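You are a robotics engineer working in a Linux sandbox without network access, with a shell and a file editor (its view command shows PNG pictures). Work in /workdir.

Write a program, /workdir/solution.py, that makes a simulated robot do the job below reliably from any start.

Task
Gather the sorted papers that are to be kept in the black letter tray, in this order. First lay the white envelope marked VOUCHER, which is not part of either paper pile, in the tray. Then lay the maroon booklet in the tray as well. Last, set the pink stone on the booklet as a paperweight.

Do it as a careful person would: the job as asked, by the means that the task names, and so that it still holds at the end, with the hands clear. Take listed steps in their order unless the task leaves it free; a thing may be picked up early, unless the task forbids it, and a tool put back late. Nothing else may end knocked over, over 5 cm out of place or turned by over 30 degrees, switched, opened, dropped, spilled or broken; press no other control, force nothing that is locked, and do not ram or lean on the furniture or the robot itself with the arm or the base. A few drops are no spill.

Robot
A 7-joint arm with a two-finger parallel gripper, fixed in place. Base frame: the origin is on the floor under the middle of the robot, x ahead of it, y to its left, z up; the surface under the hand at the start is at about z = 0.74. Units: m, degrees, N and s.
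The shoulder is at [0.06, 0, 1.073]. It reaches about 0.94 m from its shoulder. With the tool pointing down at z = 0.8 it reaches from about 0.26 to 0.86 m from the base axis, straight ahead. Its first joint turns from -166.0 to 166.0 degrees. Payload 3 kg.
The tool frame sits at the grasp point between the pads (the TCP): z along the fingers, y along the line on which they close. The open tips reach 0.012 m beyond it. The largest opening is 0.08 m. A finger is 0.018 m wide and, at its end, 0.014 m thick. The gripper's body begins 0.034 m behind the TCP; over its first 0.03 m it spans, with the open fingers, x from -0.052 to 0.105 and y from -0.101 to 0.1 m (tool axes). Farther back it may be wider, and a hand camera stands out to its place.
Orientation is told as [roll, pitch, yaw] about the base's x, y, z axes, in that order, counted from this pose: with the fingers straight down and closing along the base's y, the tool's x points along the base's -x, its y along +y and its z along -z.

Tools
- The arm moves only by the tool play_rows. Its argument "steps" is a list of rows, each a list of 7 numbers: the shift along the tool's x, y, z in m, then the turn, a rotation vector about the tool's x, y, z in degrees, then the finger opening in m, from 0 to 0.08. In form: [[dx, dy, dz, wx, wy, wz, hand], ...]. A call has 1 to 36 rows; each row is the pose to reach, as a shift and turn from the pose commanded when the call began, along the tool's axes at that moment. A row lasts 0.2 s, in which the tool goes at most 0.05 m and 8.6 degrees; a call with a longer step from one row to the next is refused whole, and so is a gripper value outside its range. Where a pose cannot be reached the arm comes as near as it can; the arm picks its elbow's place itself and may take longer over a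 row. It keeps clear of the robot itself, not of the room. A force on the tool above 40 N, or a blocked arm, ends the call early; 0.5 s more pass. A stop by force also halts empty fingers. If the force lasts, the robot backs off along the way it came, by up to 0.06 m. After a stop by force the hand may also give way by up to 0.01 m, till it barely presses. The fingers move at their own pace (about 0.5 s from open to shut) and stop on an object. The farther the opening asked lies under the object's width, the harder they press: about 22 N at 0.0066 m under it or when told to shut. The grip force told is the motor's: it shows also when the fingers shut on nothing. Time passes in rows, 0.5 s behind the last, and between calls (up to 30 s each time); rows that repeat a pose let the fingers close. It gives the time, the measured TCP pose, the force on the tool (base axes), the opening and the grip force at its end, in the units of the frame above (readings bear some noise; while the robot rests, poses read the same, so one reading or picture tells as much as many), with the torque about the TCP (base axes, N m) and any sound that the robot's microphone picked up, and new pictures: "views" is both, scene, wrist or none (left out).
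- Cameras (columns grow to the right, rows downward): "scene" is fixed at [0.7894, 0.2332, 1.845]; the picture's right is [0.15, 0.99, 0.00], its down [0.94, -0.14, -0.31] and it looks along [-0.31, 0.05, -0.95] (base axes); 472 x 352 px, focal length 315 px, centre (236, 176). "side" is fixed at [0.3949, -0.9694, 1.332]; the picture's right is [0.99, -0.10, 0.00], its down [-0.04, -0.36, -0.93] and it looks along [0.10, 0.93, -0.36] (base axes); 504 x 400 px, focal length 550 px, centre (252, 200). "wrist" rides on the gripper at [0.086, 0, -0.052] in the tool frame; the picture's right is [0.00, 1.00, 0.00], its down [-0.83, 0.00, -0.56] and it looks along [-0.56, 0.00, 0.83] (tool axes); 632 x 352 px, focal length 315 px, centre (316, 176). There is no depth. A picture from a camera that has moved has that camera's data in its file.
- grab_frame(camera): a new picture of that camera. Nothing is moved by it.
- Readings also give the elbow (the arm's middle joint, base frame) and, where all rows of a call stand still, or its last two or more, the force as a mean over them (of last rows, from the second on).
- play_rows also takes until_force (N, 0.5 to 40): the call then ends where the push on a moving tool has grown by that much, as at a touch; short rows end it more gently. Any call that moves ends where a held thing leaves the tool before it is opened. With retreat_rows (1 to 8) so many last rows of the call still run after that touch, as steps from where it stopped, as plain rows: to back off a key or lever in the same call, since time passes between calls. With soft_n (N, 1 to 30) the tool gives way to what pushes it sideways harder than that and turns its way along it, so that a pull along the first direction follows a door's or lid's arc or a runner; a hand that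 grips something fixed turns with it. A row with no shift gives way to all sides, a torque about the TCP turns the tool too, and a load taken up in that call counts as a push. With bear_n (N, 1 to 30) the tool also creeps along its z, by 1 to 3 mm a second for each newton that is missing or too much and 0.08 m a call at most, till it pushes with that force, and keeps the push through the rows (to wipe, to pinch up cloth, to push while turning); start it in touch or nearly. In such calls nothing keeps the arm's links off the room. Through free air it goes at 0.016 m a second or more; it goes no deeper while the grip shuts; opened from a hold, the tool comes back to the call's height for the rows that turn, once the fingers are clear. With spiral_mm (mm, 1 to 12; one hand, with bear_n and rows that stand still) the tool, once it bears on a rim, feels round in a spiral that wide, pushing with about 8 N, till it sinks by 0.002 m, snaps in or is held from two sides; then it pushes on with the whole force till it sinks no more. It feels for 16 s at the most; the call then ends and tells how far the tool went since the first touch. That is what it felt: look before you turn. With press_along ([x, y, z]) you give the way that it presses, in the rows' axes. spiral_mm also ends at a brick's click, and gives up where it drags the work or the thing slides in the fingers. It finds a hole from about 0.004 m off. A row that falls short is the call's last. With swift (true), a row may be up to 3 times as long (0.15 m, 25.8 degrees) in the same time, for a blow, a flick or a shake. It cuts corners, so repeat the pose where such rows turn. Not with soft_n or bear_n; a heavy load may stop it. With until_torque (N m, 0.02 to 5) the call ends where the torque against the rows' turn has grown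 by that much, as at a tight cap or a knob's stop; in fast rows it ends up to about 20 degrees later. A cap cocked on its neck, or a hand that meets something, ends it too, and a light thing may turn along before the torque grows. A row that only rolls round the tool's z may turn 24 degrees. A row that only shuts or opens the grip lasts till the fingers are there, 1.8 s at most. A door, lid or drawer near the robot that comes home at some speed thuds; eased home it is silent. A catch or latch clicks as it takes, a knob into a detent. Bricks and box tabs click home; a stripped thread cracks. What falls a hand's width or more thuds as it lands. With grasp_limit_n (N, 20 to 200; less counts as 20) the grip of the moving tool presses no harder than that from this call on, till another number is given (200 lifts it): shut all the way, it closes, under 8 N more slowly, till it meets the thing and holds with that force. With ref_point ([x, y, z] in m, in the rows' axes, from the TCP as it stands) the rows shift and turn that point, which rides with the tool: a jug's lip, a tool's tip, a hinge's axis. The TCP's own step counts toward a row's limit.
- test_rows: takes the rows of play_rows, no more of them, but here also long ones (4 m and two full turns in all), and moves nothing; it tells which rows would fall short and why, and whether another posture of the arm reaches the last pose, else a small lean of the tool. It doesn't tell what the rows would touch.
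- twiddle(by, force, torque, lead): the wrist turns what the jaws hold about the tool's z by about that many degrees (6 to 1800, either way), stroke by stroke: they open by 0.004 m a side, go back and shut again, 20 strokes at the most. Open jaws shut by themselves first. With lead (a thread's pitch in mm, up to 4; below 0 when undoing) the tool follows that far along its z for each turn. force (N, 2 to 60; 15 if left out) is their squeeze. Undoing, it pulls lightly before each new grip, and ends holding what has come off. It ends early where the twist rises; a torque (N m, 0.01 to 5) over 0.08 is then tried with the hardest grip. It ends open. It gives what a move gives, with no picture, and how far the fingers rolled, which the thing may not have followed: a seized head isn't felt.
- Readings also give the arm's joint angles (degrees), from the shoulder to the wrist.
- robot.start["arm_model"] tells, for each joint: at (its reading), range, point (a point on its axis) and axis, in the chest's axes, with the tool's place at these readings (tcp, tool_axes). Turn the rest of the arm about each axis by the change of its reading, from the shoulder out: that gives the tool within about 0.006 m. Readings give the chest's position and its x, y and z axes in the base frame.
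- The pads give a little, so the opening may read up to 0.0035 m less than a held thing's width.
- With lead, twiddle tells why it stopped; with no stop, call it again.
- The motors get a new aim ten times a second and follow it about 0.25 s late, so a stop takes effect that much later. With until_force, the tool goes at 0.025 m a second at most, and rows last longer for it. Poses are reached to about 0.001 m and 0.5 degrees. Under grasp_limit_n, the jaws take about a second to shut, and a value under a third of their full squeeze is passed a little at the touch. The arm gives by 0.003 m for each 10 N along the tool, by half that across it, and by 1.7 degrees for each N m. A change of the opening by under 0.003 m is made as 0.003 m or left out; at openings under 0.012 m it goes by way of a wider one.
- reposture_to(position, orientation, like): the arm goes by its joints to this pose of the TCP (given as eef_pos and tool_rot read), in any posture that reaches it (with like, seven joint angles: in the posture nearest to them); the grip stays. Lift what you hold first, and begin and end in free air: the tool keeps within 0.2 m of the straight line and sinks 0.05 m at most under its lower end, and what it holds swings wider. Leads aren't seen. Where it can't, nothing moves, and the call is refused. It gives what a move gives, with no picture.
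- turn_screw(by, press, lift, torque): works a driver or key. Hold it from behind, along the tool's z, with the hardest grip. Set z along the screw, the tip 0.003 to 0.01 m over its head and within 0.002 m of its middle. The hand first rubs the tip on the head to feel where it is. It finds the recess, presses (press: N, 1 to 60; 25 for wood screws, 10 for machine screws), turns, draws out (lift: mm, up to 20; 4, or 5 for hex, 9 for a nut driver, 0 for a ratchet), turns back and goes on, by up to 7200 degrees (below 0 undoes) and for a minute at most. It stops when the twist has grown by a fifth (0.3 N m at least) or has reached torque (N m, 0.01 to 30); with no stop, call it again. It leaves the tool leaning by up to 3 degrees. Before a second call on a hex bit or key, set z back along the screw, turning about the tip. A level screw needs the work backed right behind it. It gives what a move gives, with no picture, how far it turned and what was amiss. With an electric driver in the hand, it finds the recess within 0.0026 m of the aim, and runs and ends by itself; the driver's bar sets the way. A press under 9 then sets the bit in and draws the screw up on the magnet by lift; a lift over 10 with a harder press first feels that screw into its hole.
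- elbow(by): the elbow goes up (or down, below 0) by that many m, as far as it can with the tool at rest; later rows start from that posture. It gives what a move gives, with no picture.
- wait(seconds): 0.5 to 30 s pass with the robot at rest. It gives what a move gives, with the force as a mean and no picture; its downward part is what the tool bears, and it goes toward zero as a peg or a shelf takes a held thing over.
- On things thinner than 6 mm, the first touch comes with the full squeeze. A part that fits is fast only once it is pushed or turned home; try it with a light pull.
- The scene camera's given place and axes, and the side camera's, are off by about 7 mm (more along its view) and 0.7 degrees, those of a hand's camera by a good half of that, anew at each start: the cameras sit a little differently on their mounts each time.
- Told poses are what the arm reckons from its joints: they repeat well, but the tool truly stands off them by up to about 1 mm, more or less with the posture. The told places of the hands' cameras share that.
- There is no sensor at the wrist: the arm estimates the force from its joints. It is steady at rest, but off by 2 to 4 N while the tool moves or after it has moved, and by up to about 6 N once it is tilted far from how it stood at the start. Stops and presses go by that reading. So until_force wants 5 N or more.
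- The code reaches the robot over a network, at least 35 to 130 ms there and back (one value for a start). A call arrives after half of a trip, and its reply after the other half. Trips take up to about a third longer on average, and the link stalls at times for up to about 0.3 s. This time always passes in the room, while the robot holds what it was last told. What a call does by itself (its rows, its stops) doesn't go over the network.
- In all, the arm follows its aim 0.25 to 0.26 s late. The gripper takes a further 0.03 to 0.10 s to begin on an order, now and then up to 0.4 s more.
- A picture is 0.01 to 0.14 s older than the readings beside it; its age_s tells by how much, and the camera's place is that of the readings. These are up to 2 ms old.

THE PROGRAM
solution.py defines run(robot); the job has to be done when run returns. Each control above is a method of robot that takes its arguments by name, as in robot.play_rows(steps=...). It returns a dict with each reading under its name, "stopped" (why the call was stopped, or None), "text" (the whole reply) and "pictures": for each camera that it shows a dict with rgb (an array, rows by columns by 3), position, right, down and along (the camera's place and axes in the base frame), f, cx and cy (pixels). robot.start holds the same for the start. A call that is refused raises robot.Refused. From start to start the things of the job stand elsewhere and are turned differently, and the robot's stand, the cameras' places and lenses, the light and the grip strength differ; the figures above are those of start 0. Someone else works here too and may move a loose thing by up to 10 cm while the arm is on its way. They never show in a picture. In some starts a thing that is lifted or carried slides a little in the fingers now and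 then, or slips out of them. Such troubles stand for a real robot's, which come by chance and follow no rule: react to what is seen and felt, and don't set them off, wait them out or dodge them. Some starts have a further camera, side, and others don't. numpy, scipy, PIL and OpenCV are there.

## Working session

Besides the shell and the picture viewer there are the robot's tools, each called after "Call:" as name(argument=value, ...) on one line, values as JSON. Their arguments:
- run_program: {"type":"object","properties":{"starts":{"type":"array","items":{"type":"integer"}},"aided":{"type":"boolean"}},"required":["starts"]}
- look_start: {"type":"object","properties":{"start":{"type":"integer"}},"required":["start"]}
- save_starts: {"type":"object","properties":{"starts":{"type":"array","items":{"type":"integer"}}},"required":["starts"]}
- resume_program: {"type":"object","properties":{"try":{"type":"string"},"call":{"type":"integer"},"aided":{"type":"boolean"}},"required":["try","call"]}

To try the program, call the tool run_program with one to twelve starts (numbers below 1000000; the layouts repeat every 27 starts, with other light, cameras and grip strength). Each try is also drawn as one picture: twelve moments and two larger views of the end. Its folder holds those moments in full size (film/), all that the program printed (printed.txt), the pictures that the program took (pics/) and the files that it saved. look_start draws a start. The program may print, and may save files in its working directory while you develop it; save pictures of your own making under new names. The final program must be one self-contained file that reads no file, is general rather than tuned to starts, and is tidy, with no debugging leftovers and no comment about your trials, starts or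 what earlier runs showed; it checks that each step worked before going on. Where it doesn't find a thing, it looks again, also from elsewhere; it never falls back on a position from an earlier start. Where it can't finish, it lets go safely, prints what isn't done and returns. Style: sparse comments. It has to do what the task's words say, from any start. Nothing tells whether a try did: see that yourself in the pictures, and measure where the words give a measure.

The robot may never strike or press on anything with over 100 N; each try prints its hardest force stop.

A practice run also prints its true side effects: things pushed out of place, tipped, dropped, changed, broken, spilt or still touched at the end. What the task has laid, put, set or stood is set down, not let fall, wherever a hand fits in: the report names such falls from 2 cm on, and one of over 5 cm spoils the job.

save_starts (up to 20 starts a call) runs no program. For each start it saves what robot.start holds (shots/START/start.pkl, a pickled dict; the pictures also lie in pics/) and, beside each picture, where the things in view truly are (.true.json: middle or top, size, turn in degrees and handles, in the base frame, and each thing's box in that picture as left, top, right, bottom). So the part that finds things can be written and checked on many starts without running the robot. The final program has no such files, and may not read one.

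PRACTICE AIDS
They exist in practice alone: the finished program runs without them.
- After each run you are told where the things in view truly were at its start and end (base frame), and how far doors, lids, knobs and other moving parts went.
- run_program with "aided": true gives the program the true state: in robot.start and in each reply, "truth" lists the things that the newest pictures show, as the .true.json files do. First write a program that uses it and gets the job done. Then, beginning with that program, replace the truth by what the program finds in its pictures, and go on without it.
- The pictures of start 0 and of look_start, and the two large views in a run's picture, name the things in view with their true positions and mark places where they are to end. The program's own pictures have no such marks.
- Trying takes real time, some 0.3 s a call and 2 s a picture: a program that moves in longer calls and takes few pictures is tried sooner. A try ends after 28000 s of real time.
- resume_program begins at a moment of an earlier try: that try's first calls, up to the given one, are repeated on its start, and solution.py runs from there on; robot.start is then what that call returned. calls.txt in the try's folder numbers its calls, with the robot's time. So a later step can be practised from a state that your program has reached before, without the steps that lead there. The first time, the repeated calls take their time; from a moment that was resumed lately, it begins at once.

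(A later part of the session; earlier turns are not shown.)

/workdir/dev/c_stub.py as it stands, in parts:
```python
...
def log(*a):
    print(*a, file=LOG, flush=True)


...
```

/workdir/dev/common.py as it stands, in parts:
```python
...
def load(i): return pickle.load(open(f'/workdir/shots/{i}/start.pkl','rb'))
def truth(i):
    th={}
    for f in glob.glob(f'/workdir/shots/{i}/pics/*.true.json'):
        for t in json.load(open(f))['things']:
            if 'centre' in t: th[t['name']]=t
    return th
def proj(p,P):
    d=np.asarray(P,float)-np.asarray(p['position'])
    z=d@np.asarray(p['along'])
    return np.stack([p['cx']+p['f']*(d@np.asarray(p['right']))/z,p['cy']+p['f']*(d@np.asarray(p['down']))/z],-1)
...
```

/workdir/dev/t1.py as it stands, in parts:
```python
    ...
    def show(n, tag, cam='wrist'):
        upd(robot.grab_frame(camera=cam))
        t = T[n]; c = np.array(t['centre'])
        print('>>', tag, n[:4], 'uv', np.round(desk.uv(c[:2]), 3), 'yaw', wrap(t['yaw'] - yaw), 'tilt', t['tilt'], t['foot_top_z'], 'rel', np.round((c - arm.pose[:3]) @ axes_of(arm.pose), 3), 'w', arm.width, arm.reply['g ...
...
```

```bash
cd /workdir && grep -n -E "STOP|moved|short|refused|straighten|TILT|!!" runs/010_start*/log.txt | cut -c1-220; cat runs/010_start4/log.txt | cut -c1-200; cat dev/common.py dev/tile.py dev/mont.py
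```

```text
runs/010_start10/log.txt:1:  straighten [ 19. -45.  29. 150.  21.  73. -19.] [ 52. -39.   1. 151.   1.  68.  -0.] None
runs/010_start10/log.txt:4:  straighten [ 14.  36. -27.  90.  18.  59. -10.] [-8. 33. -1. 90.  1. 58. -0.] None
runs/010_start10/log.txt:25:  straighten [ 26.  36.  31.  99. -12.  95. -78.] [ 54.  32.  -2.  99.   2.  94. -89.] None
runs/010_start10/log.txt:42:  straighten [  36.   38.   33.  100.  -61.   23. -126.] [  73.   33.   -7.  105.  -12.   11. -158.] None
runs/010_start12/log.txt:1:  straighten [ 35.   8. -30. 113.   5.  60.  48.] [  6.   7.   0. 113.  -0.  60.  52.] None
runs/010_start12/log.txt:8:  STOP stopped in row 8: the force on the tool passed its limit at 40 N (the readings are from af
runs/010_start12/log.txt:25:  straighten [  6.   4.  29. 146.  58.  53. -51.] [  6.   4.  29. 146.  58.  54. -51.] None
runs/010_start12/log.txt:26:  straighten [ 14. -28.  45. 160.  28.  44. -20.] [ 53. -21.   1. 161.   0.  40.  -0.] None
runs/010_start12/log.txt:43:  straighten [ 30. -23.  28. 160.  15.  41. -11.] [ 54. -20.   1. 160.   1.  40.  -1.] None
runs/010_start13/log.txt:1:  straighten [ 21. -19. -46. 131. -16.  64. -17.] [-30. -13.   0. 131.   0.  62. -29.] None
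runs/010_start13/log.txt:2:  straighten [  4. -45.  29. 150.  21.  73. -19.] [ 37. -39.   1. 151.   1.  69.  -0.] None
runs/010_start13/log.txt:15:  straighten [  8.  20. -25. 112.  11.  50.  22.] [-15.  19.  -1. 112.   0.  49.  29.] None
runs/010_start13/log.txt:26:  straighten [-13.   4.  36. 145.  40.  64. -58.] [ -5.   4.  29. 144.  41.  64. -58.] None
runs/010_start13/log.txt:27:  straighten [  8. -32.  42. 163.  30.  46. -22.] [ 41. -26.   5. 165.   3.  41.  -2.] None
runs/010_start13/log.txt:45:  straighten [  9. -32.  41. 163.  29.  45. -21.] [ 44. -25.   2. 165.   1.  41.  -1.] None
runs/010_start13/log.txt:52:  straighten [   9.   -9.   40.  161.   12.   26. -192.] [  45.   -7.    1.  161.    0.   26. -184.] None
runs/010_start4/log.txt:1:  straighten [-31. -46.  32. 149.  23.  74. -22.] [  5. -39.   1. 151.   1.  68.  -1.] None
runs/010_start4/log.txt:4:  straighten [-28.  10. -32. 127.   8.  45.  -6.] [-58.   9.  -2. 127.   1.  45.  -1.] None
runs/010_start4/log.txt:19:  straighten [-26.  18.  34. 126.  -9.  85. -84.] [  6.  16.   2. 126.  -2.  84. -91.] None
runs/010_start4/log.txt:23:  straighten [-18.  -3. -34. 157.  -4.  26. -46.] [-46.  -3.  -4. 157.  -0.  26. -49.] None
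runs/010_start4/log.txt:26:  STOP stopped in row 2: the force on the tool passed its limit at 40 N (the readings are from af
runs/010_start4/log.txt:39:  straighten [-20.  17.  28. 126.  -7.  84. -85.] [  6.  16.   1. 126.  -2.  84. -91.] None
runs/010_start4/log.txt:46:  straighten [ -34.  -17.   48.  166.   28.   28. -197.] [   8.  -13.   -2.  168.   -1.   25. -178.] None
runs/010_start5/log.txt:3:  straighten [ 14.  11. -27. 125.   7.  45.  -5.] [-12.  10.  -1. 124.   0.  46.  -0.] None
runs/010_start5/log.txt:8:  STOP stopped in row 14: the force on the tool passed its limit at 40 N (the readings are from a
runs/010_start5/log.txt:25:  straighten [ 13.  31.  43. 112. -15.  91. -76.] [ 54.  24.  -1. 112.   0.  89. -90.] None
runs/010_start5/log.txt:40:  straighten [ 26. -29.  30. 164.  20.  43. -14.] [ 51. -26.   1. 165.   1.  41.  -1.] None
runs/010_start5/log.txt:46:  straighten [  23.   -8.   34.  165.   17.   12. -189.] [  52.   -7.    1.  166.   -1.   11. -176.] None
runs/010_start6/log.txt:17:  straighten [ 16.  26.  34. 115.  -6.  88. -75.] [ 46.  22.   2. 115.   4.  88. -85.] None
runs/010_start6/log.txt:34:  straighten [ 28. -28.  26. 164.  18.  43. -13.] [ 50. -26.   1. 164.   1.  41.  -1.] None
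runs/010_start6/log.txt:40:  straighten [ -44.  -13.   79.  158. -102.  -18.  -88.] [  41.   -7.   -4.  170.  -54.   -5. -138.] None
runs/010_start7/log.txt:13:  straighten [ 13.   8.  32. 143.  66.  44. -45.] [ -8.  10.  54. 143.  63.  41. -44.] None
runs/010_start7/log.txt:14:  straighten [  0. -22.  63. 150.  28.  45. -21.] [ 59. -11.   2. 151.   0.  40.  -0.] None
runs/010_start7/log.txt:22:  straighten [ 37.  -8. -27. 147.  -6.  41.   4.] [ 11.  -7.   0. 147.  -0.  40.   0.] None
runs/010_start7/log.txt:36:  straighten [ 30. -12.  32. 150.   9.  40.  -7.] [ 59. -10.   2. 151.   0.  40.  -0.] None
runs/010_start9/log.txt:17:  straighten [ 20.  33.  31. 104.  -8.  92. -76.] [ 46.  29.   3. 104.   3.  92. -86.] None
runs/010_start9/log.txt:23:  STOP stopped in row 2: the force on the tool passed its limit at 40 N (the readings are from af
runs/010_start9/log.txt:38:  straighten [ 21.  33.  30. 104.  -8.  92. -76.] [ 46.  29.   2. 104.   3.  92. -86.] None
runs/010_start9/log.txt:40:  straighten [  46.   48.   28.   83.  -51.   29. -138.] [  72.   44.   -5.   86.  -10.   19. -160.] None
runs/010_start9/log.txt:50:  straighten [ 102.   -2.  -50.  170.    8.  -14. -188.] [  79.   -2.  -28.  170.    3.  -14. -183.] None
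runs/010_start9/log.txt:51:  straighten [  1. -46.  51. 160.  40.  61. -31.] [ 45. -31.   6. 162.   4.  49.  -3.] None
  straighten [-31. -46.  32. 149.  23.  74. -22.] [  5. -39.   1. 151.   1.  68.  -1.] None
envelope [0.534 0.129] -9
  stroke [0.534 0.129] 13 [-9.    0.    0.08]
  straighten [-28.  10. -32. 127.   8.  45.  -6.] [-58.   9.  -2. 127.   1.  45.  -1.] None
envelope [0.538 0.129] -1
  stroke [0.538 0.023] 0 [-1.    0.    0.08]
envelope [0.541 0.047] -2
  stroke [0.538 0.015] 0 [-2.    0.    0.08]
envelope [0.54  0.022] -2
  stroke [0.538 0.015] 0 [-2.    0.    0.08]
envelope [0.539 0.017] -2
  shut 0.0014 21.8 [ 1.1 -1.1 -2.1]
  up 0.0014 None
  over True 0.0014 None [-28.  14.  36. 132.  -8.  82. -85.]
  down True None [-0.4 -1.1  0.6] [-25.  28.  31. 131. -15.  72. -80.]
  open [0.744, 0.783]
  low [0.744, 0.766] None
  back [0.744, 0.746] None
  straighten [-26.  18.  34. 126.  -9.  85. -84.] [  6.  16.   2. 126.  -2.  84. -91.] None
envelope [-0.038  0.164] 9
booklet [0.305 0.072] 27
  stroke [0.305 0.072] -28 [27.    0.    0.08]
  straighten [-18.  -3. -34. 157.  -4.  26. -46.] [-46.  -3.  -4. 157.  -0.  26. -49.] None
booklet [0.304 0.071] 2
  stroke [0.493 0.025] 0 [2.   0.   0.08]
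  STOP stopped in row 2: the force on the tool passed its limit at 40 N (the readings are from af
booklet [0.305 0.071] 2
  stroke [0.493 0.025] 0 [2.   0.   0.08]
booklet [0.494 0.026] 2
  stroke [0.494 0.017] 0 [2.   0.   0.08]
booklet [0.494 0.018] 2
  shut 0.0036 22.0 [ 2.  -2.2 -1.3]
  up 0.0036 None
  over True 0.0036 None [-22.  12.  29. 133.  -6.  82. -87.]
  down True None [-0.1 -0.9 -0.7] [-20.  25.  26. 133. -11.  71. -82.]
  open [0.744, 0.793]
  low [0.744, 0.769] None
  back [0.745, 0.749] None
  straighten [-20.  17.  28. 126.  -7.  84. -85.] [  6.  16.   1. 126.  -2.  84. -91.] None
booklet [-0.038  0.157] 9
stone 0 None [-0.     0.001  0.006  0.     0.     0.   ] [   2.   52.   30.   86.  -31.   50. -143.]
  shut 0.0647 21.5 [ 0.6 -0.9 -1. ]
  up True 0.0647 [ 0.9 -1.3 -4.2] None
  over True 0.0647 None
  down -0.0007 stopped in row 7: the force on [ 0.7 -1.  -4.3] [ -26.6   12.8   22.4  162.6  -41.9    7.4 -147.9]
  straighten [ -34.  -17.   48.  166.   28.   28. -197.] [   8.  -13.   -2.  168.   -1.   25. -178.] None
import pickle,json,glob,numpy as np,cv2,os
def load(i): return pickle.load(open(f'/workdir/shots/{i}/start.pkl','rb'))
def truth(i):
    th={}
    for f in glob.glob(f'/workdir/shots/{i}/pics/*.true.json'):
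        for t in json.load(open(f))['things']:
            if 'centre' in t: th[t['name']]=t
    return th
def proj(p,P):
    d=np.asarray(P,float)-np.asarray(p['position'])
    z=d@np.asarray(p['along'])
    return np.stack([p['cx']+p['f']*(d@np.asarray(p['right']))/z,p['cy']+p['f']*(d@np.asarray(p['down']))/z],-1)
def rect(p,yaw,u0,u1,v0,v1,res,z=0.74):
    u=np.array([np.cos(np.radians(yaw)),np.sin(np.radians(yaw)),0]);v=np.array([-u[1],u[0],0])
    U,V=np.meshgrid(np.arange(u0,u1,res),np.arange(v1,v0,-res))
    P=U[...,None]*u+V[...,None]*v+[0,0,z]
    q=proj(p,P).astype(np.float32)-0.5
    return cv2.remap(p['rgb'],q[...,0],q[...,1],cv2.INTER_LINEAR)
import sys,cv2,numpy as np
out=sys.argv[1];n=int(sys.argv[2]);sc=float(sys.argv[3])
ims=[]
for f in sys.argv[4:]:
    im=cv2.imread(f); im=cv2.resize(im,None,fx=sc,fy=sc,interpolation=cv2.INTER_AREA if sc<1 else cv2.INTER_CUBIC)
    cv2.putText(im,f.replace('runs/','').replace('/pics','').replace('.png','')[-28:],(3,14),0,0.45,(0,255,0),1); ims.append(im)
h=max(i.shape[0] for i in ims);w=max(i.shape[1] for i in ims)
ims=[cv2.copyMakeBorder(i,0,h-i.shape[0],0,w-i.shape[1],0) for i in ims]
while len(ims)%n: ims.append(ims[0]*0)
cv2.imwrite(out,np.vstack([np.hstack(ims[k:k+n]) for k in range(0,len(ims),n)]))
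import pickle,sys,numpy as np,cv2
cam=sys.argv[1]; ids=[int(a) for a in sys.argv[3:]]
ims=[]
for i in ids:
    s=pickle.load(open(f'shots/{i}/start.pkl','rb'))
    s=s['pictures']
    if cam not in s: continue
    im=s[cam]['rgb'][:,:,::-1].copy()
    cv2.putText(im,str(i),(5,20),0,0.7,(0,255,0),2)
    ims.append(im)
h=max(i.shape[0] for i in ims);w=max(i.shape[1] for i in ims)
ims=[cv2.copyMakeBorder(i,0,h-i.shape[0],0,w-i.shape[1],0) for i in ims]
n=3
while len(ims)%n: ims.append(ims[0]*0)
cv2.imwrite(sys.argv[2],np.vstack([np.hstack(ims[k:k+n]) for k in range(0,len(ims),n)]))
```

```bash
cd /workdir && ls runs/010_start4; grep -n "40 N" runs/010_start*/calls.txt | cut -c1-400; sed -n 1,12p runs/010_start4/calls.txt | cut -c1-300; sed -n 5,12p runs/010_start12/log.txt; sed -n 5,12p runs/010_start5/log.txt;  sed -n 20,26p runs/010_start9/log.txt
```

```text
calls.txt
film
film.png
log.txt
pics
printed.txt
rec.pkl
solution.py
1 3.2 s play_rows
2 3.3 s grab_frame
3 3.4 s grab_frame
4 5.8 s play_rows
5 5.9 s grab_frame
6 8.9 s play_rows
7 9.1 s grab_frame
8 10.9 s reposture_to
9 14.3 s play_rows
10 14.4 s grab_frame
11 16.5 s reposture_to
12 18.7 s play_rows
  stroke [0.633 0.09 ] 60 [-6.    0.    0.08]
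envelope [0.64  0.091] -14
  stroke [0.64  0.091] 20 [31.    0.    0.08]
  STOP stopped in row 8: the force on the tool passed its limit at 40 N (the readings are from af
envelope [0.644 0.094] -8
  stroke [0.644 0.094] 11 [37.    0.    0.08]
envelope [0.648 0.096] 0
  stroke [0.501 0.023] 0 [45.    0.    0.08]
  stroke [0.57  0.088] 60 [-37.     0.     0.08]
envelope [0.579 0.097] -39
  stroke [0.579 0.097] 55 [6.   0.   0.08]
  STOP stopped in row 14: the force on the tool passed its limit at 40 N (the readings are from a
envelope [0.583 0.097] -25
  stroke [0.583 0.097] 35 [20.    0.    0.08]
envelope [0.589 0.096] -1
  stroke [0.556 0.023] 0 [44.    0.    0.08]
  stroke [0.305 0.085] 0 [16.    0.    0.08]
booklet [0.305 0.085] -29
  stroke [0.305 0.085] 30 [16.    0.    0.08]
  STOP stopped in row 2: the force on the tool passed its limit at 40 N (the readings are from af
booklet [0.309 0.092] -29
  stroke [0.309 0.092] 30 [16.    0.    0.08]
booklet [0.31  0.092] 1
```

```bash
cd /workdir && cat > dev/show.py <<'E'
import sys,pickle,cv2,numpy as np,glob
# show.py out ncols scale tag[:cam][:k] runs...
out=sys.argv[1];n=int(sys.argv[2]);sc=float(sys.argv[3]);spec=sys.argv[4].split(':')
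ims=[]
for d in sys.argv[5:]:
    rec=pickle.load(open(d+'/rec.pkl','rb'))
    rs=[(i,r) for i,r in enumerate(rec) if (spec[0]=='*' or r['tag'] in spec[0].split(',')) and (len(spec)<2 or r['cam']==spec[1])]
    if len(spec)>2: rs=[rs[int(k)] for k in spec[2].split(',') if int(k)<len(rs)]
    for i,r in rs:
        im=cv2.resize(r['pic']['rgb'][:,:,::-1],None,fx=sc,fy=sc,interpolation=cv2.INTER_AREA)
        cv2.putText(im,f"{d.split('/')[-1]} {i} {r['tag']}",(3,14),0,0.45,(0,255,0),1); ims.append(im)
h=max(i.shape[0] for i in ims);w=max(i.shape[1] for i in ims)
ims=[cv2.copyMakeBorder(i,0,h-i.shape[0],0,w-i.shape[1],0) for i in ims]
while len(ims)%n: ims.append(ims[0]*0)
cv2.imwrite(out,np.vstack([np.hstack(ims[k:k+n]) for k in range(0,len(ims),n)]))
E
python3 dev/show.py dev/m1.png 5 0.55 '*' runs/010_start5; python3 dev/show.py dev/m2.png 4 0.65 'survey,tray:wrist' runs/010_start{4,6,7,9,10,12,13} runs/009_start1
```

```text
(no output)
```

View /workdir/dev/m1.png

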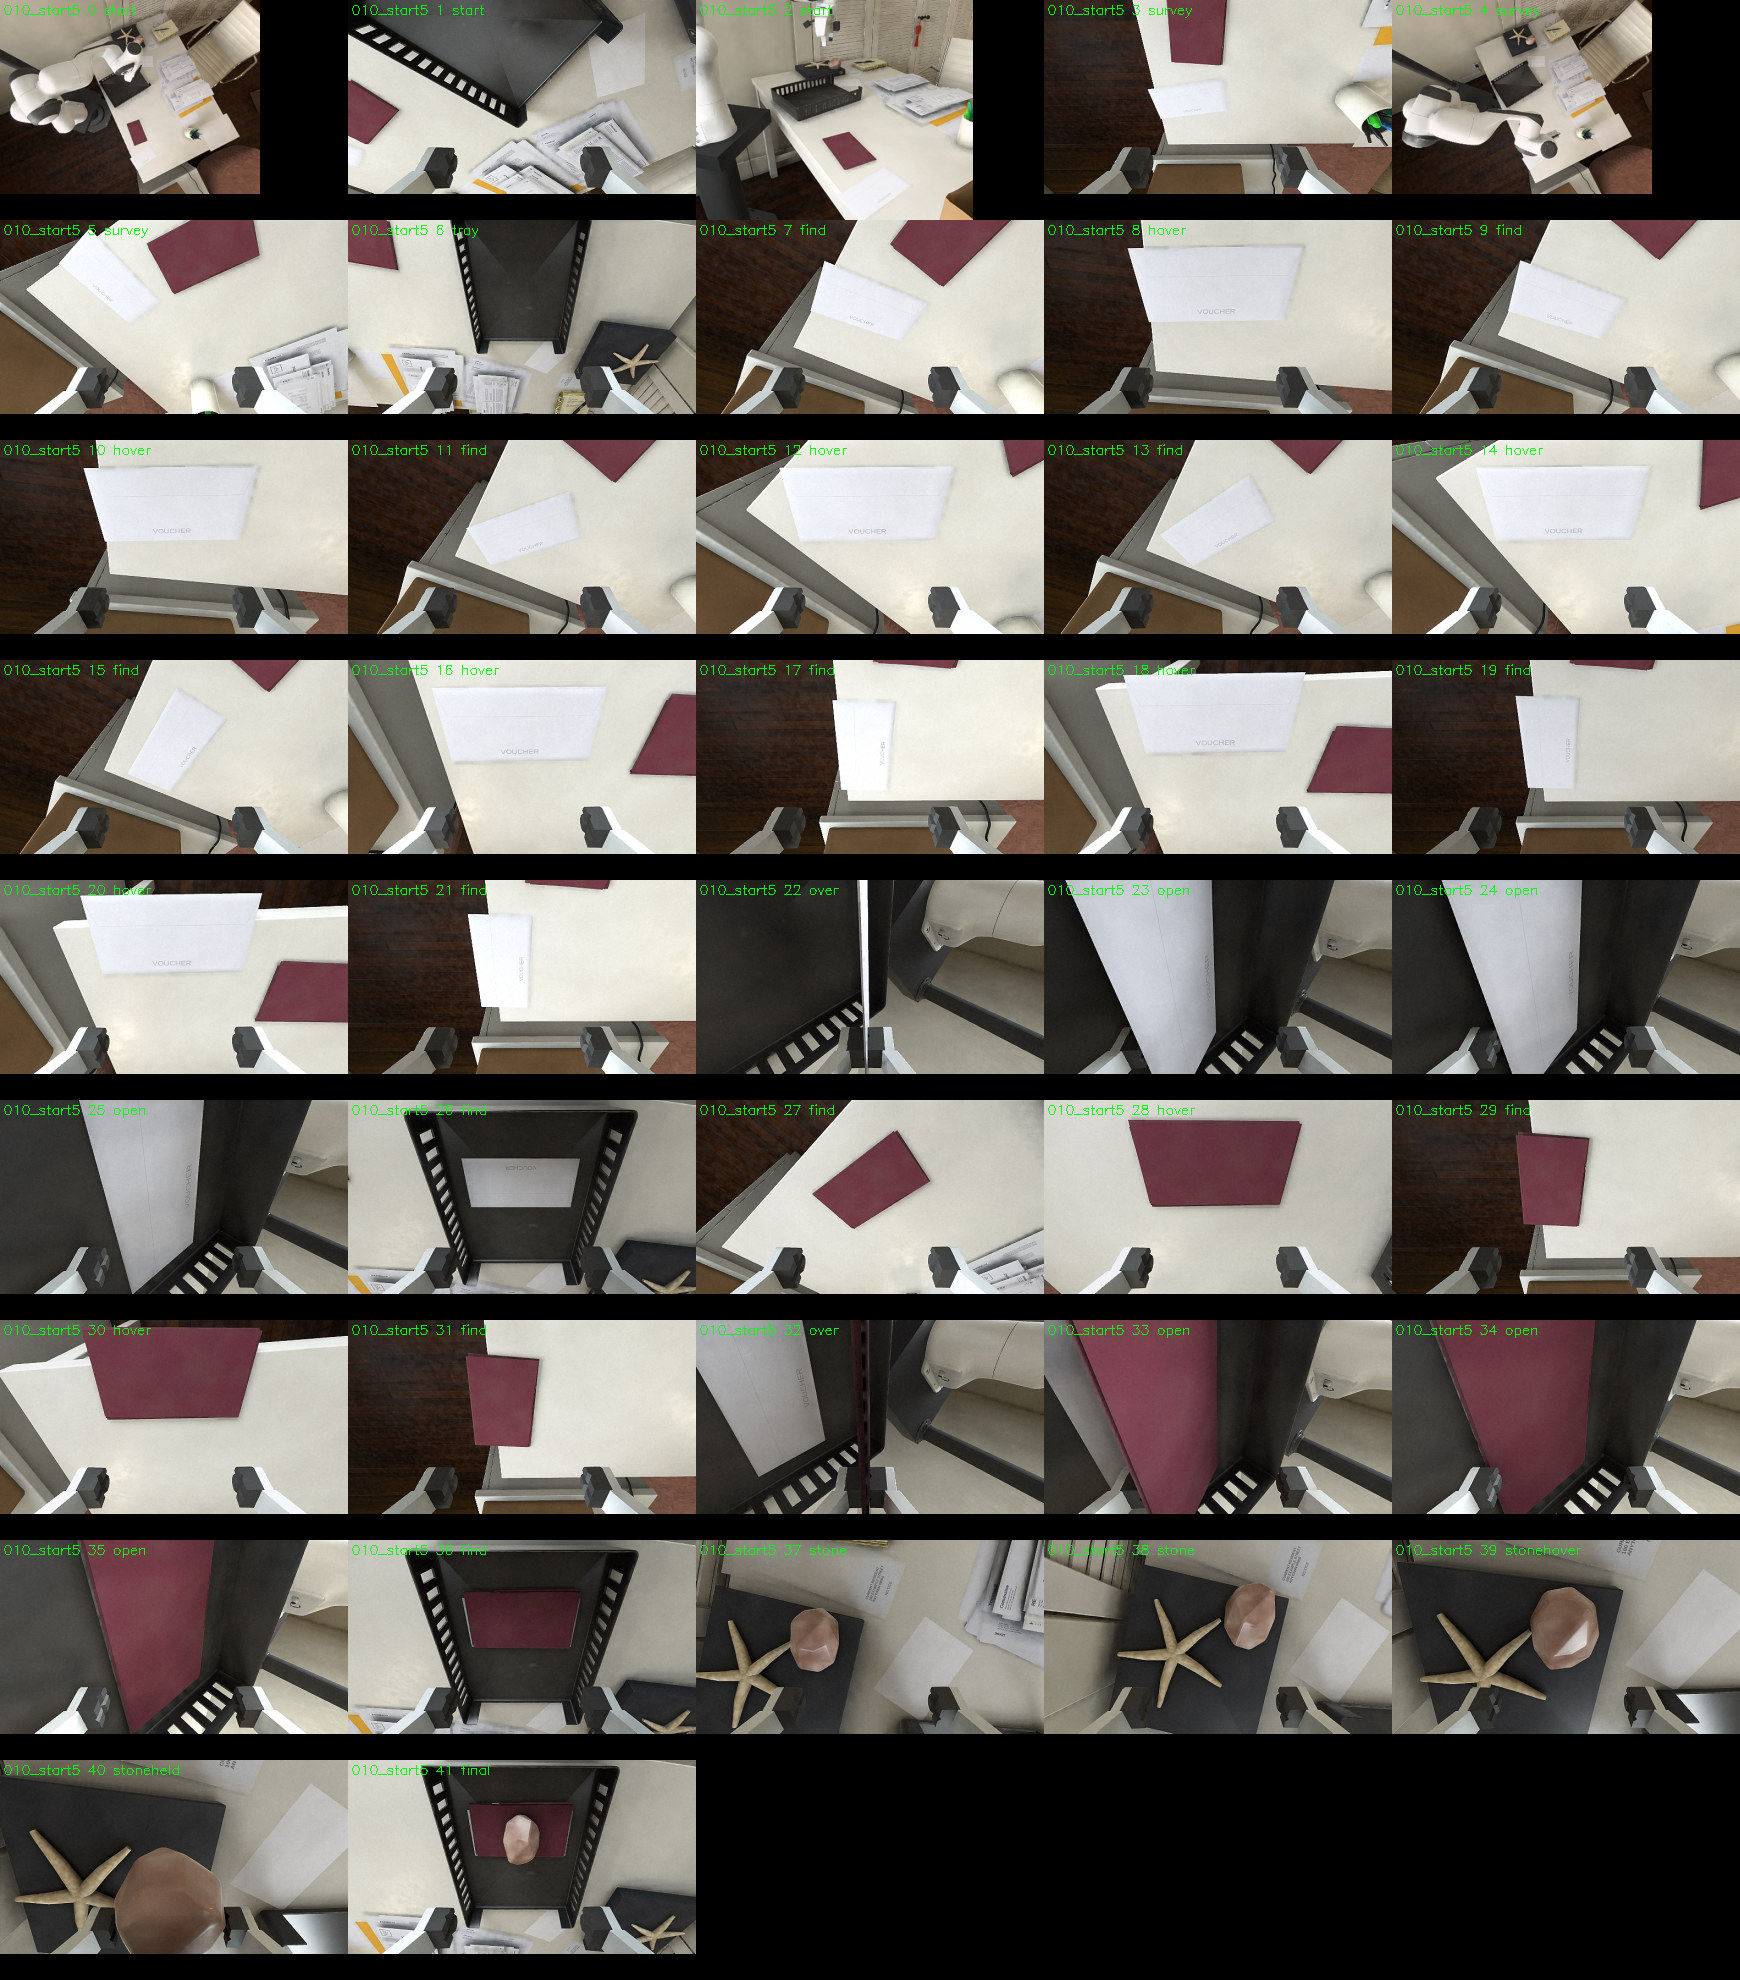

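View /workdir/dev/m2.png

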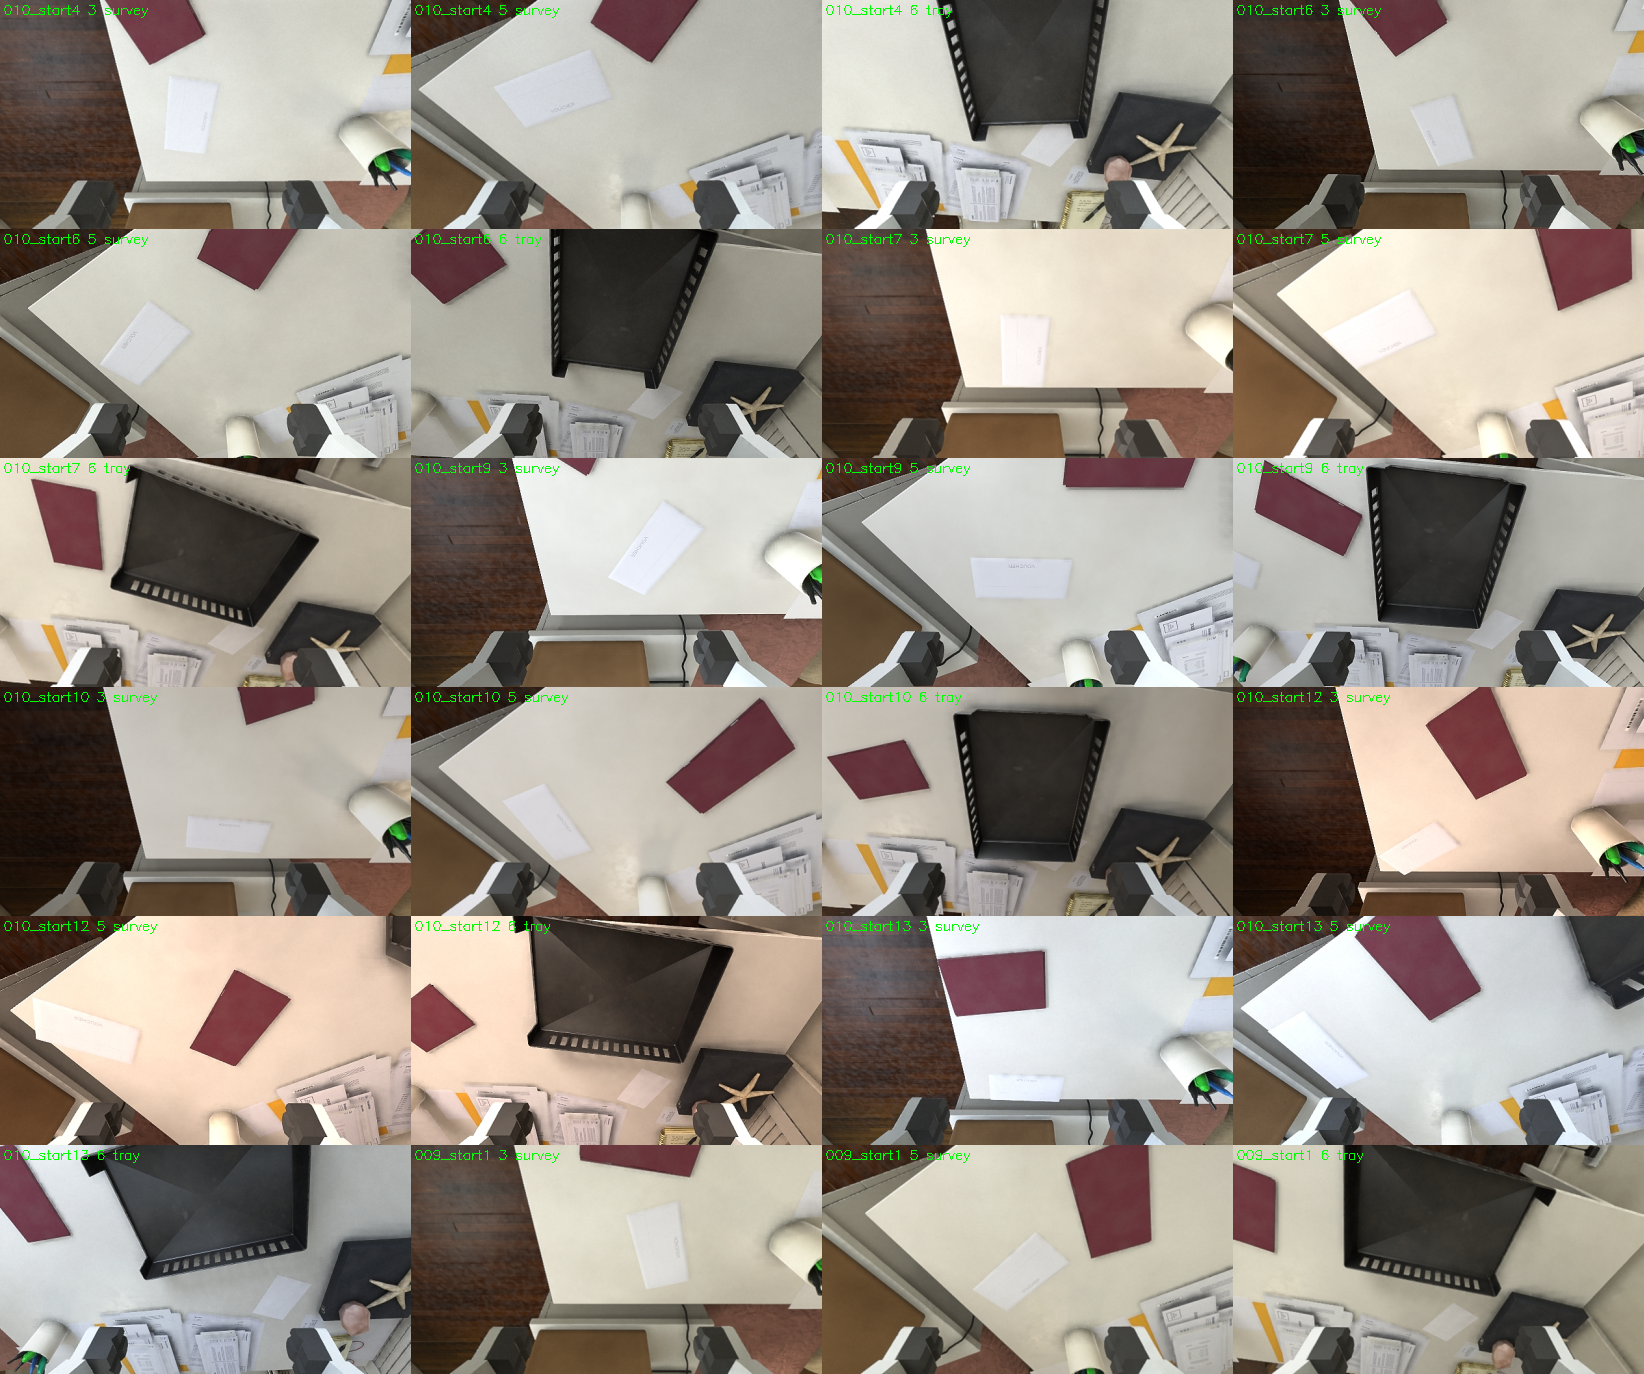

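```bash
cd /workdir && cat > dev/s1.py <<'E'
import sys;sys.path.insert(0,'dev')
from common import *
np.set_printoptions(suppress=True,linewidth=200,precision=3)
S={}
for i in range(40):
    t=truth(i); s=load(i)
    for n in ('voucher envelope','maroon booklet','letter tray','rose quartz stone'):
        if n in t: S.setdefault(n,set()).add((tuple(t[n]['size']),t[n]['centre'][2]))
    if i<27:
        st=t['rose quartz stone']; sh=np.array(s['chest position'])+s['arm_model']['point'][0]
        e=np.array(s['eef_pos']); d=e[:2]-sh[:2]
        print(i,e,s['tool_rot'],sh,'yaw',st['yaw']-5,'rel',round(np.degrees(np.arctan2(d[1],d[0]))-st['yaw']+5-90),{c:round(p['f']) for c,p in s['pictures'].items()},s['pictures']['wrist']['rgb'].shape)
for n in S: print(n,S[n])
print(s['pictures']['wrist'].keys())
E
python3 dev/s1.py
cat > dev/s2.py <<'E'
import sys;sys.path.insert(0,'dev')
from common import *
ims=[]
for d,k in [('010_start12',3),('010_start12',5),('010_start12',8),('010_start7',3),('010_start7',7),('010_start13',3),('010_start13',6),('010_start10',3),('010_start5',17),('010_start5',18),('010_start5',26),('009_start1',6)]:
    r=pickle.load(open(f'runs/{d}/rec.pkl','rb'))[k]
    im=r['pic']['rgb'].astype(np.float32); g=cv2.GaussianBlur(im,(0,0),1.2)+2
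    b=np.log(g[...,2])-.5*np.log(g[...,0]*g[...,1])
    L=g.mean(2); m=L>.6*np.percentile(L,90)
    b0=np.median(b[m])
    v=np.clip((b-b0)*800+100,0,255).astype(np.uint8); v=cv2.applyColorMap(v,cv2.COLORMAP_TURBO); v[~m]//=3
    print(d,k,b0,np.median(im[m],0),(im[m]>=254).mean(0))
    ims.append(cv2.resize(np.hstack([r['pic']['rgb'][:,:,::-1],v]),None,fx=.6,fy=.6,interpolation=cv2.INTER_AREA))
cv2.imwrite('dev/m1.png',np.vstack([np.hstack(ims[k:k+2]) for k in range(0,len(ims),2)]))
E
python3 dev/s2.py
```

```text
0 [0.42  0.241 1.016] [0.0, 0.0, 0.1] [ 0.06  -0.     1.073] yaw -45.0 rel -11 {'scene': 315, 'wrist': 315, 'side': 550} (352, 632, 3)
1 [0.485 0.015 1.088] [0.0, 0.0, 0.0] [0.06  0.    1.073] yaw -45.0 rel -43 {'scene': 450, 'wrist': 315, 'side': 438} (352, 632, 3)
2 [0.33  0.452 1.065] [0.0, 0.0, 0.0] [0.06  0.    1.073] yaw -45.0 rel 14 {'scene': 356, 'wrist': 315, 'side': 494} (352, 632, 3)
3 [0.396 0.306 1.011] [0.1, -0.1, 0.1] [0.06  0.    1.073] yaw -90.0 rel 42 {'scene': 333, 'wrist': 315, 'side': 420} (352, 632, 3)
4 [ 0.246 -0.358  1.068] [0.1, 0.0, -0.1] [0.06  0.    1.073] yaw -90.0 rel -63 {'scene': 350, 'wrist': 315, 'side': 364} (352, 632, 3)
5 [0.373 0.418 1.007] [0.0, 0.0, 0.0] [0.06  0.    1.073] yaw -45.0 rel 8 {'scene': 254, 'wrist': 315, 'side': 451} (352, 632, 3)
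6 [0.397 0.105 1.074] [0.0, 0.0, -0.1] [0.06  0.    1.073] yaw -45.0 rel -28 {'scene': 319, 'wrist': 315, 'side': 411} (352, 632, 3)
7 [0.415 0.121 1.073] [0.0, 0.0, 0.0] [0.06  0.    1.073] yaw -45.0 rel -26 {'scene': 262, 'wrist': 315, 'side': 411} (352, 632, 3)
8 [0.359 0.429 1.022] [0.0, 0.0, 0.0] [0.06  0.    1.073] yaw -45.0 rel 10 {'scene': 371, 'wrist': 315, 'side': 402} (352, 632, 3)
9 [0.52 0.19 1.07] [0.0, 0.0, 0.0] [0.06  0.    1.073] yaw -45.0 rel -23 {'scene': 242, 'wrist': 315, 'side': 453} (352, 632, 3)
10 [ 0.41  -0.075  1.077] [0.0, 0.0, 0.1] [0.06  0.    1.073] yaw -45.0 rel -57 {'scene': 337, 'wrist': 315, 'side': 460} (352, 632, 3)
11 [0.109 0.473 0.985] [0.0, 0.0, 0.0] [0.06  0.    1.073] yaw -45.0 rel 39 {'scene': 299, 'wrist': 315, 'side': 491} (352, 632, 3)
12 [0.172 0.401 1.049] [-0.1, 0.0, 0.1] [ 0.06  -0.     1.073] yaw -45.0 rel 29 {'scene': 266, 'wrist': 315, 'side': 550} (352, 632, 3)
13 [ 0.474 -0.23   1.083] [0.0, 0.1, 0.1] [0.06  0.    1.073] yaw -45.0 rel -74 {'scene': 326, 'wrist': 315, 'side': 550} (352, 632, 3)
14 [0.288 0.452 0.991] [0.0, 0.0, 0.0] [0.06  0.    1.073] yaw -45.0 rel 18 {'scene': 302, 'wrist': 315, 'side': 536} (352, 632, 3)
15 [ 0.491 -0.035  1.083] [-0.1, 0.1, 0.1] [ 0.06  -0.     1.073] yaw -45.0 rel -50 {'scene': 268, 'wrist': 315, 'side': 360} (352, 632, 3)
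16 [0.391 0.124 1.069] [0.0, 0.0, 0.0] [0.06  0.    1.073] yaw -45.0 rel -25 {'scene': 328, 'wrist': 315, 'side': 375} (352, 632, 3)
17 [0.41  0.381 0.995] [-0.1, 0.0, 0.0] [ 0.06  -0.     1.073] yaw -45.0 rel 2 {'scene': 286, 'wrist': 315, 'side': 472} (352, 632, 3)
18 [0.405 0.387 0.996] [0.0, 0.0, 0.1] [0.06  0.    1.073] yaw -45.0 rel 3 {'scene': 285, 'wrist': 315, 'side': 451} (352, 632, 3)
19 [0.278 0.412 1.032] [0.0, 0.0, 0.0] [0.06  0.    1.073] yaw -45.0 rel 17 {'scene': 277, 'wrist': 315, 'side': 550} (352, 632, 3)
20 [0.375 0.416 1.012] [0.1, -0.1, 0.0] [0.06  0.    1.073] yaw -45.0 rel 8 {'scene': 270, 'wrist': 315, 'side': 420} (352, 632, 3)
21 [0.283 0.405 1.055] [0.0, 0.0, 0.0] [ 0.06  -0.     1.073] yaw -45.0 rel 16 {'scene': 271, 'wrist': 315, 'side': 550} (352, 632, 3)
22 [ 0.463 -0.146  0.997] [0.1, 0.0, 0.0] [ 0.06  -0.     1.073] yaw -90.0 rel -20 {'scene': 484, 'wrist': 315, 'side': 401} (352, 632, 3)
23 [0.436 0.211 0.987] [0.0, 0.0, 0.1] [ 0.06  -0.     1.073] yaw -45.0 rel -16 {'scene': 281, 'wrist': 315, 'side': 550} (352, 632, 3)
24 [0.205 0.429 1.012] [0.1, -0.1, 0.1] [0.06  0.    1.073] yaw -45.0 rel 26 {'scene': 263, 'wrist': 315, 'side': 550} (352, 632, 3)
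25 [0.201 0.431 1.019] [0.0, 0.0, 0.0] [0.06  0.    1.073] yaw -45.0 rel 27 {'scene': 268, 'wrist': 315, 'side': 480} (352, 632, 3)
26 [0.339 0.446 1.06 ] [0.0, 0.0, 0.0] [0.06  0.    1.073] yaw -45.0 rel 13 {'scene': 281, 'wrist': 315, 'side': 464} (352, 632, 3)
voucher envelope {((0.19, 0.098, 0.002), 0.741)}
maroon booklet {((0.108, 0.18, 0.004), 0.742)}
letter tray {((0.255, 0.345, 0.065), 0.772), ((0.255, 0.345, 0.065), 0.773)}
rose quartz stone {((0.066, 0.089, 0.057), 0.803)}
dict_keys(['position', 'right', 'down', 'along', 'f', 'cx', 'cy', 'age_s', 'rgb'])
010_start12 3 -0.17516756 [236. 208. 186.] [0.1834481  0.01092337 0.00192657]
010_start12 5 -0.1762495 [245. 215. 193.] [0.31410089 0.0247247  0.00254809]
010_start12 8 -0.17732906 [240. 212. 189.] [0.03970534 0.00365171 0.00103933]
010_start7 3 -0.11273193 [234. 223. 203.] [0.09971622 0.01935352 0.00183224]
010_start7 7 -0.11602974 [225. 213. 194.] [0.00391434 0.0023639  0.00101509]
010_start13 3 0.020293713 [220. 225. 227.] [0.0094103  0.02237102 0.06695794]
010_start13 6 0.016596317 [179. 184. 192.] [0.00017396 0.00061678 0.00375604]
010_start10 3 -0.06852293 [194. 188. 178.] [0. 0. 0.]
010_start5 17 -0.045677662 [241. 240. 230.] [0.07382643 0.09664497 0.11778452]
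010_start5 18 -0.04438424 [220. 220. 211.] [0.02289201 0.02631723 0.02659867]
010_start5 26 -0.058066368 [166. 164. 157.] [3.29777235e-05 8.24443089e-05 1.40155325e-04]
009_start1 6 -0.11901355 [182. 177. 160.] [0. 0. 0.]
```

View /workdir/dev/m1.png

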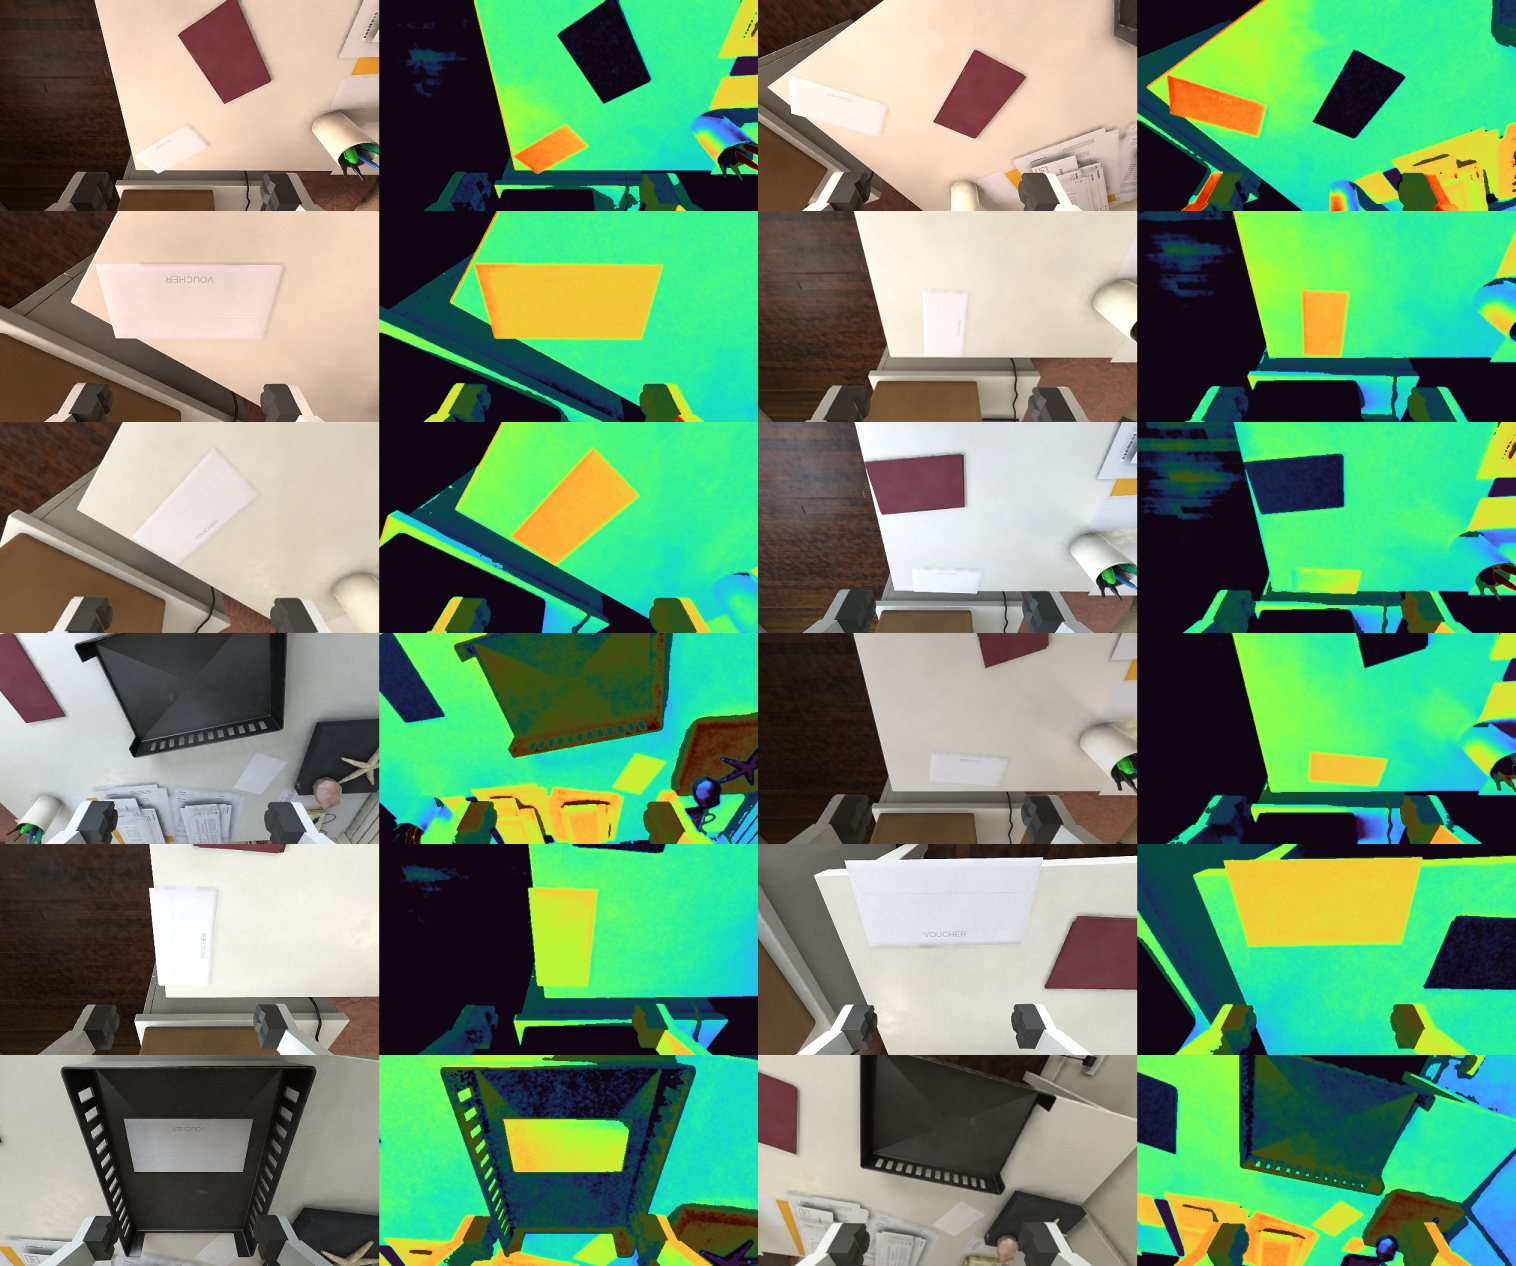

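```bash
cd /workdir && cat > dev/s3.py <<'E'
import sys;sys.path.insert(0,'dev')
from common import *
ims=[]
for d in ['010_start12','010_start7','010_start13','010_start10','010_start4','009_start1','009_start2','010_start9']:
    rec=pickle.load(open(f'runs/{d}/rec.pkl','rb'))
    im=rec[3]['pic']['rgb'].astype(np.float32);L=im.mean(2); m=(L>.6*np.percentile(L,90))&(im.max(2)<253)
    w=np.median(im[m]/L[m][:,None],0)
    row=[]
    for r in [[r for r in rec if r['tag']=='stone'][0],[r for r in rec if r['tag']=='final'][0]]:
        im=r['pic']['rgb'].astype(np.float32); g=np.log(cv2.GaussianBlur(im,(0,0),1.)/w+4)
        c=proj(r['pic'],r['T']['rose quartz stone']['centre']).astype(int)
        x0=np.clip(c[0]-130,0,632-260);y0=np.clip(c[1]-110,0,352-220)
        a=g[...,0]-g[...,1];b=g[...,2]-g[...,1]
        f=lambda v:cv2.applyColorMap(np.clip(v,0,255).astype(np.uint8),cv2.COLORMAP_TURBO)
        row+=[x[y0:y0+220,x0:x0+260] for x in (r['pic']['rgb'][:,:,::-1],f(a*400+60),f((a+b)*600+100))]
    ims.append(np.hstack(row))
cv2.imwrite('dev/m1.png',np.vstack(ims))
E
python3 dev/s3.py
```

```text
(no output)
```

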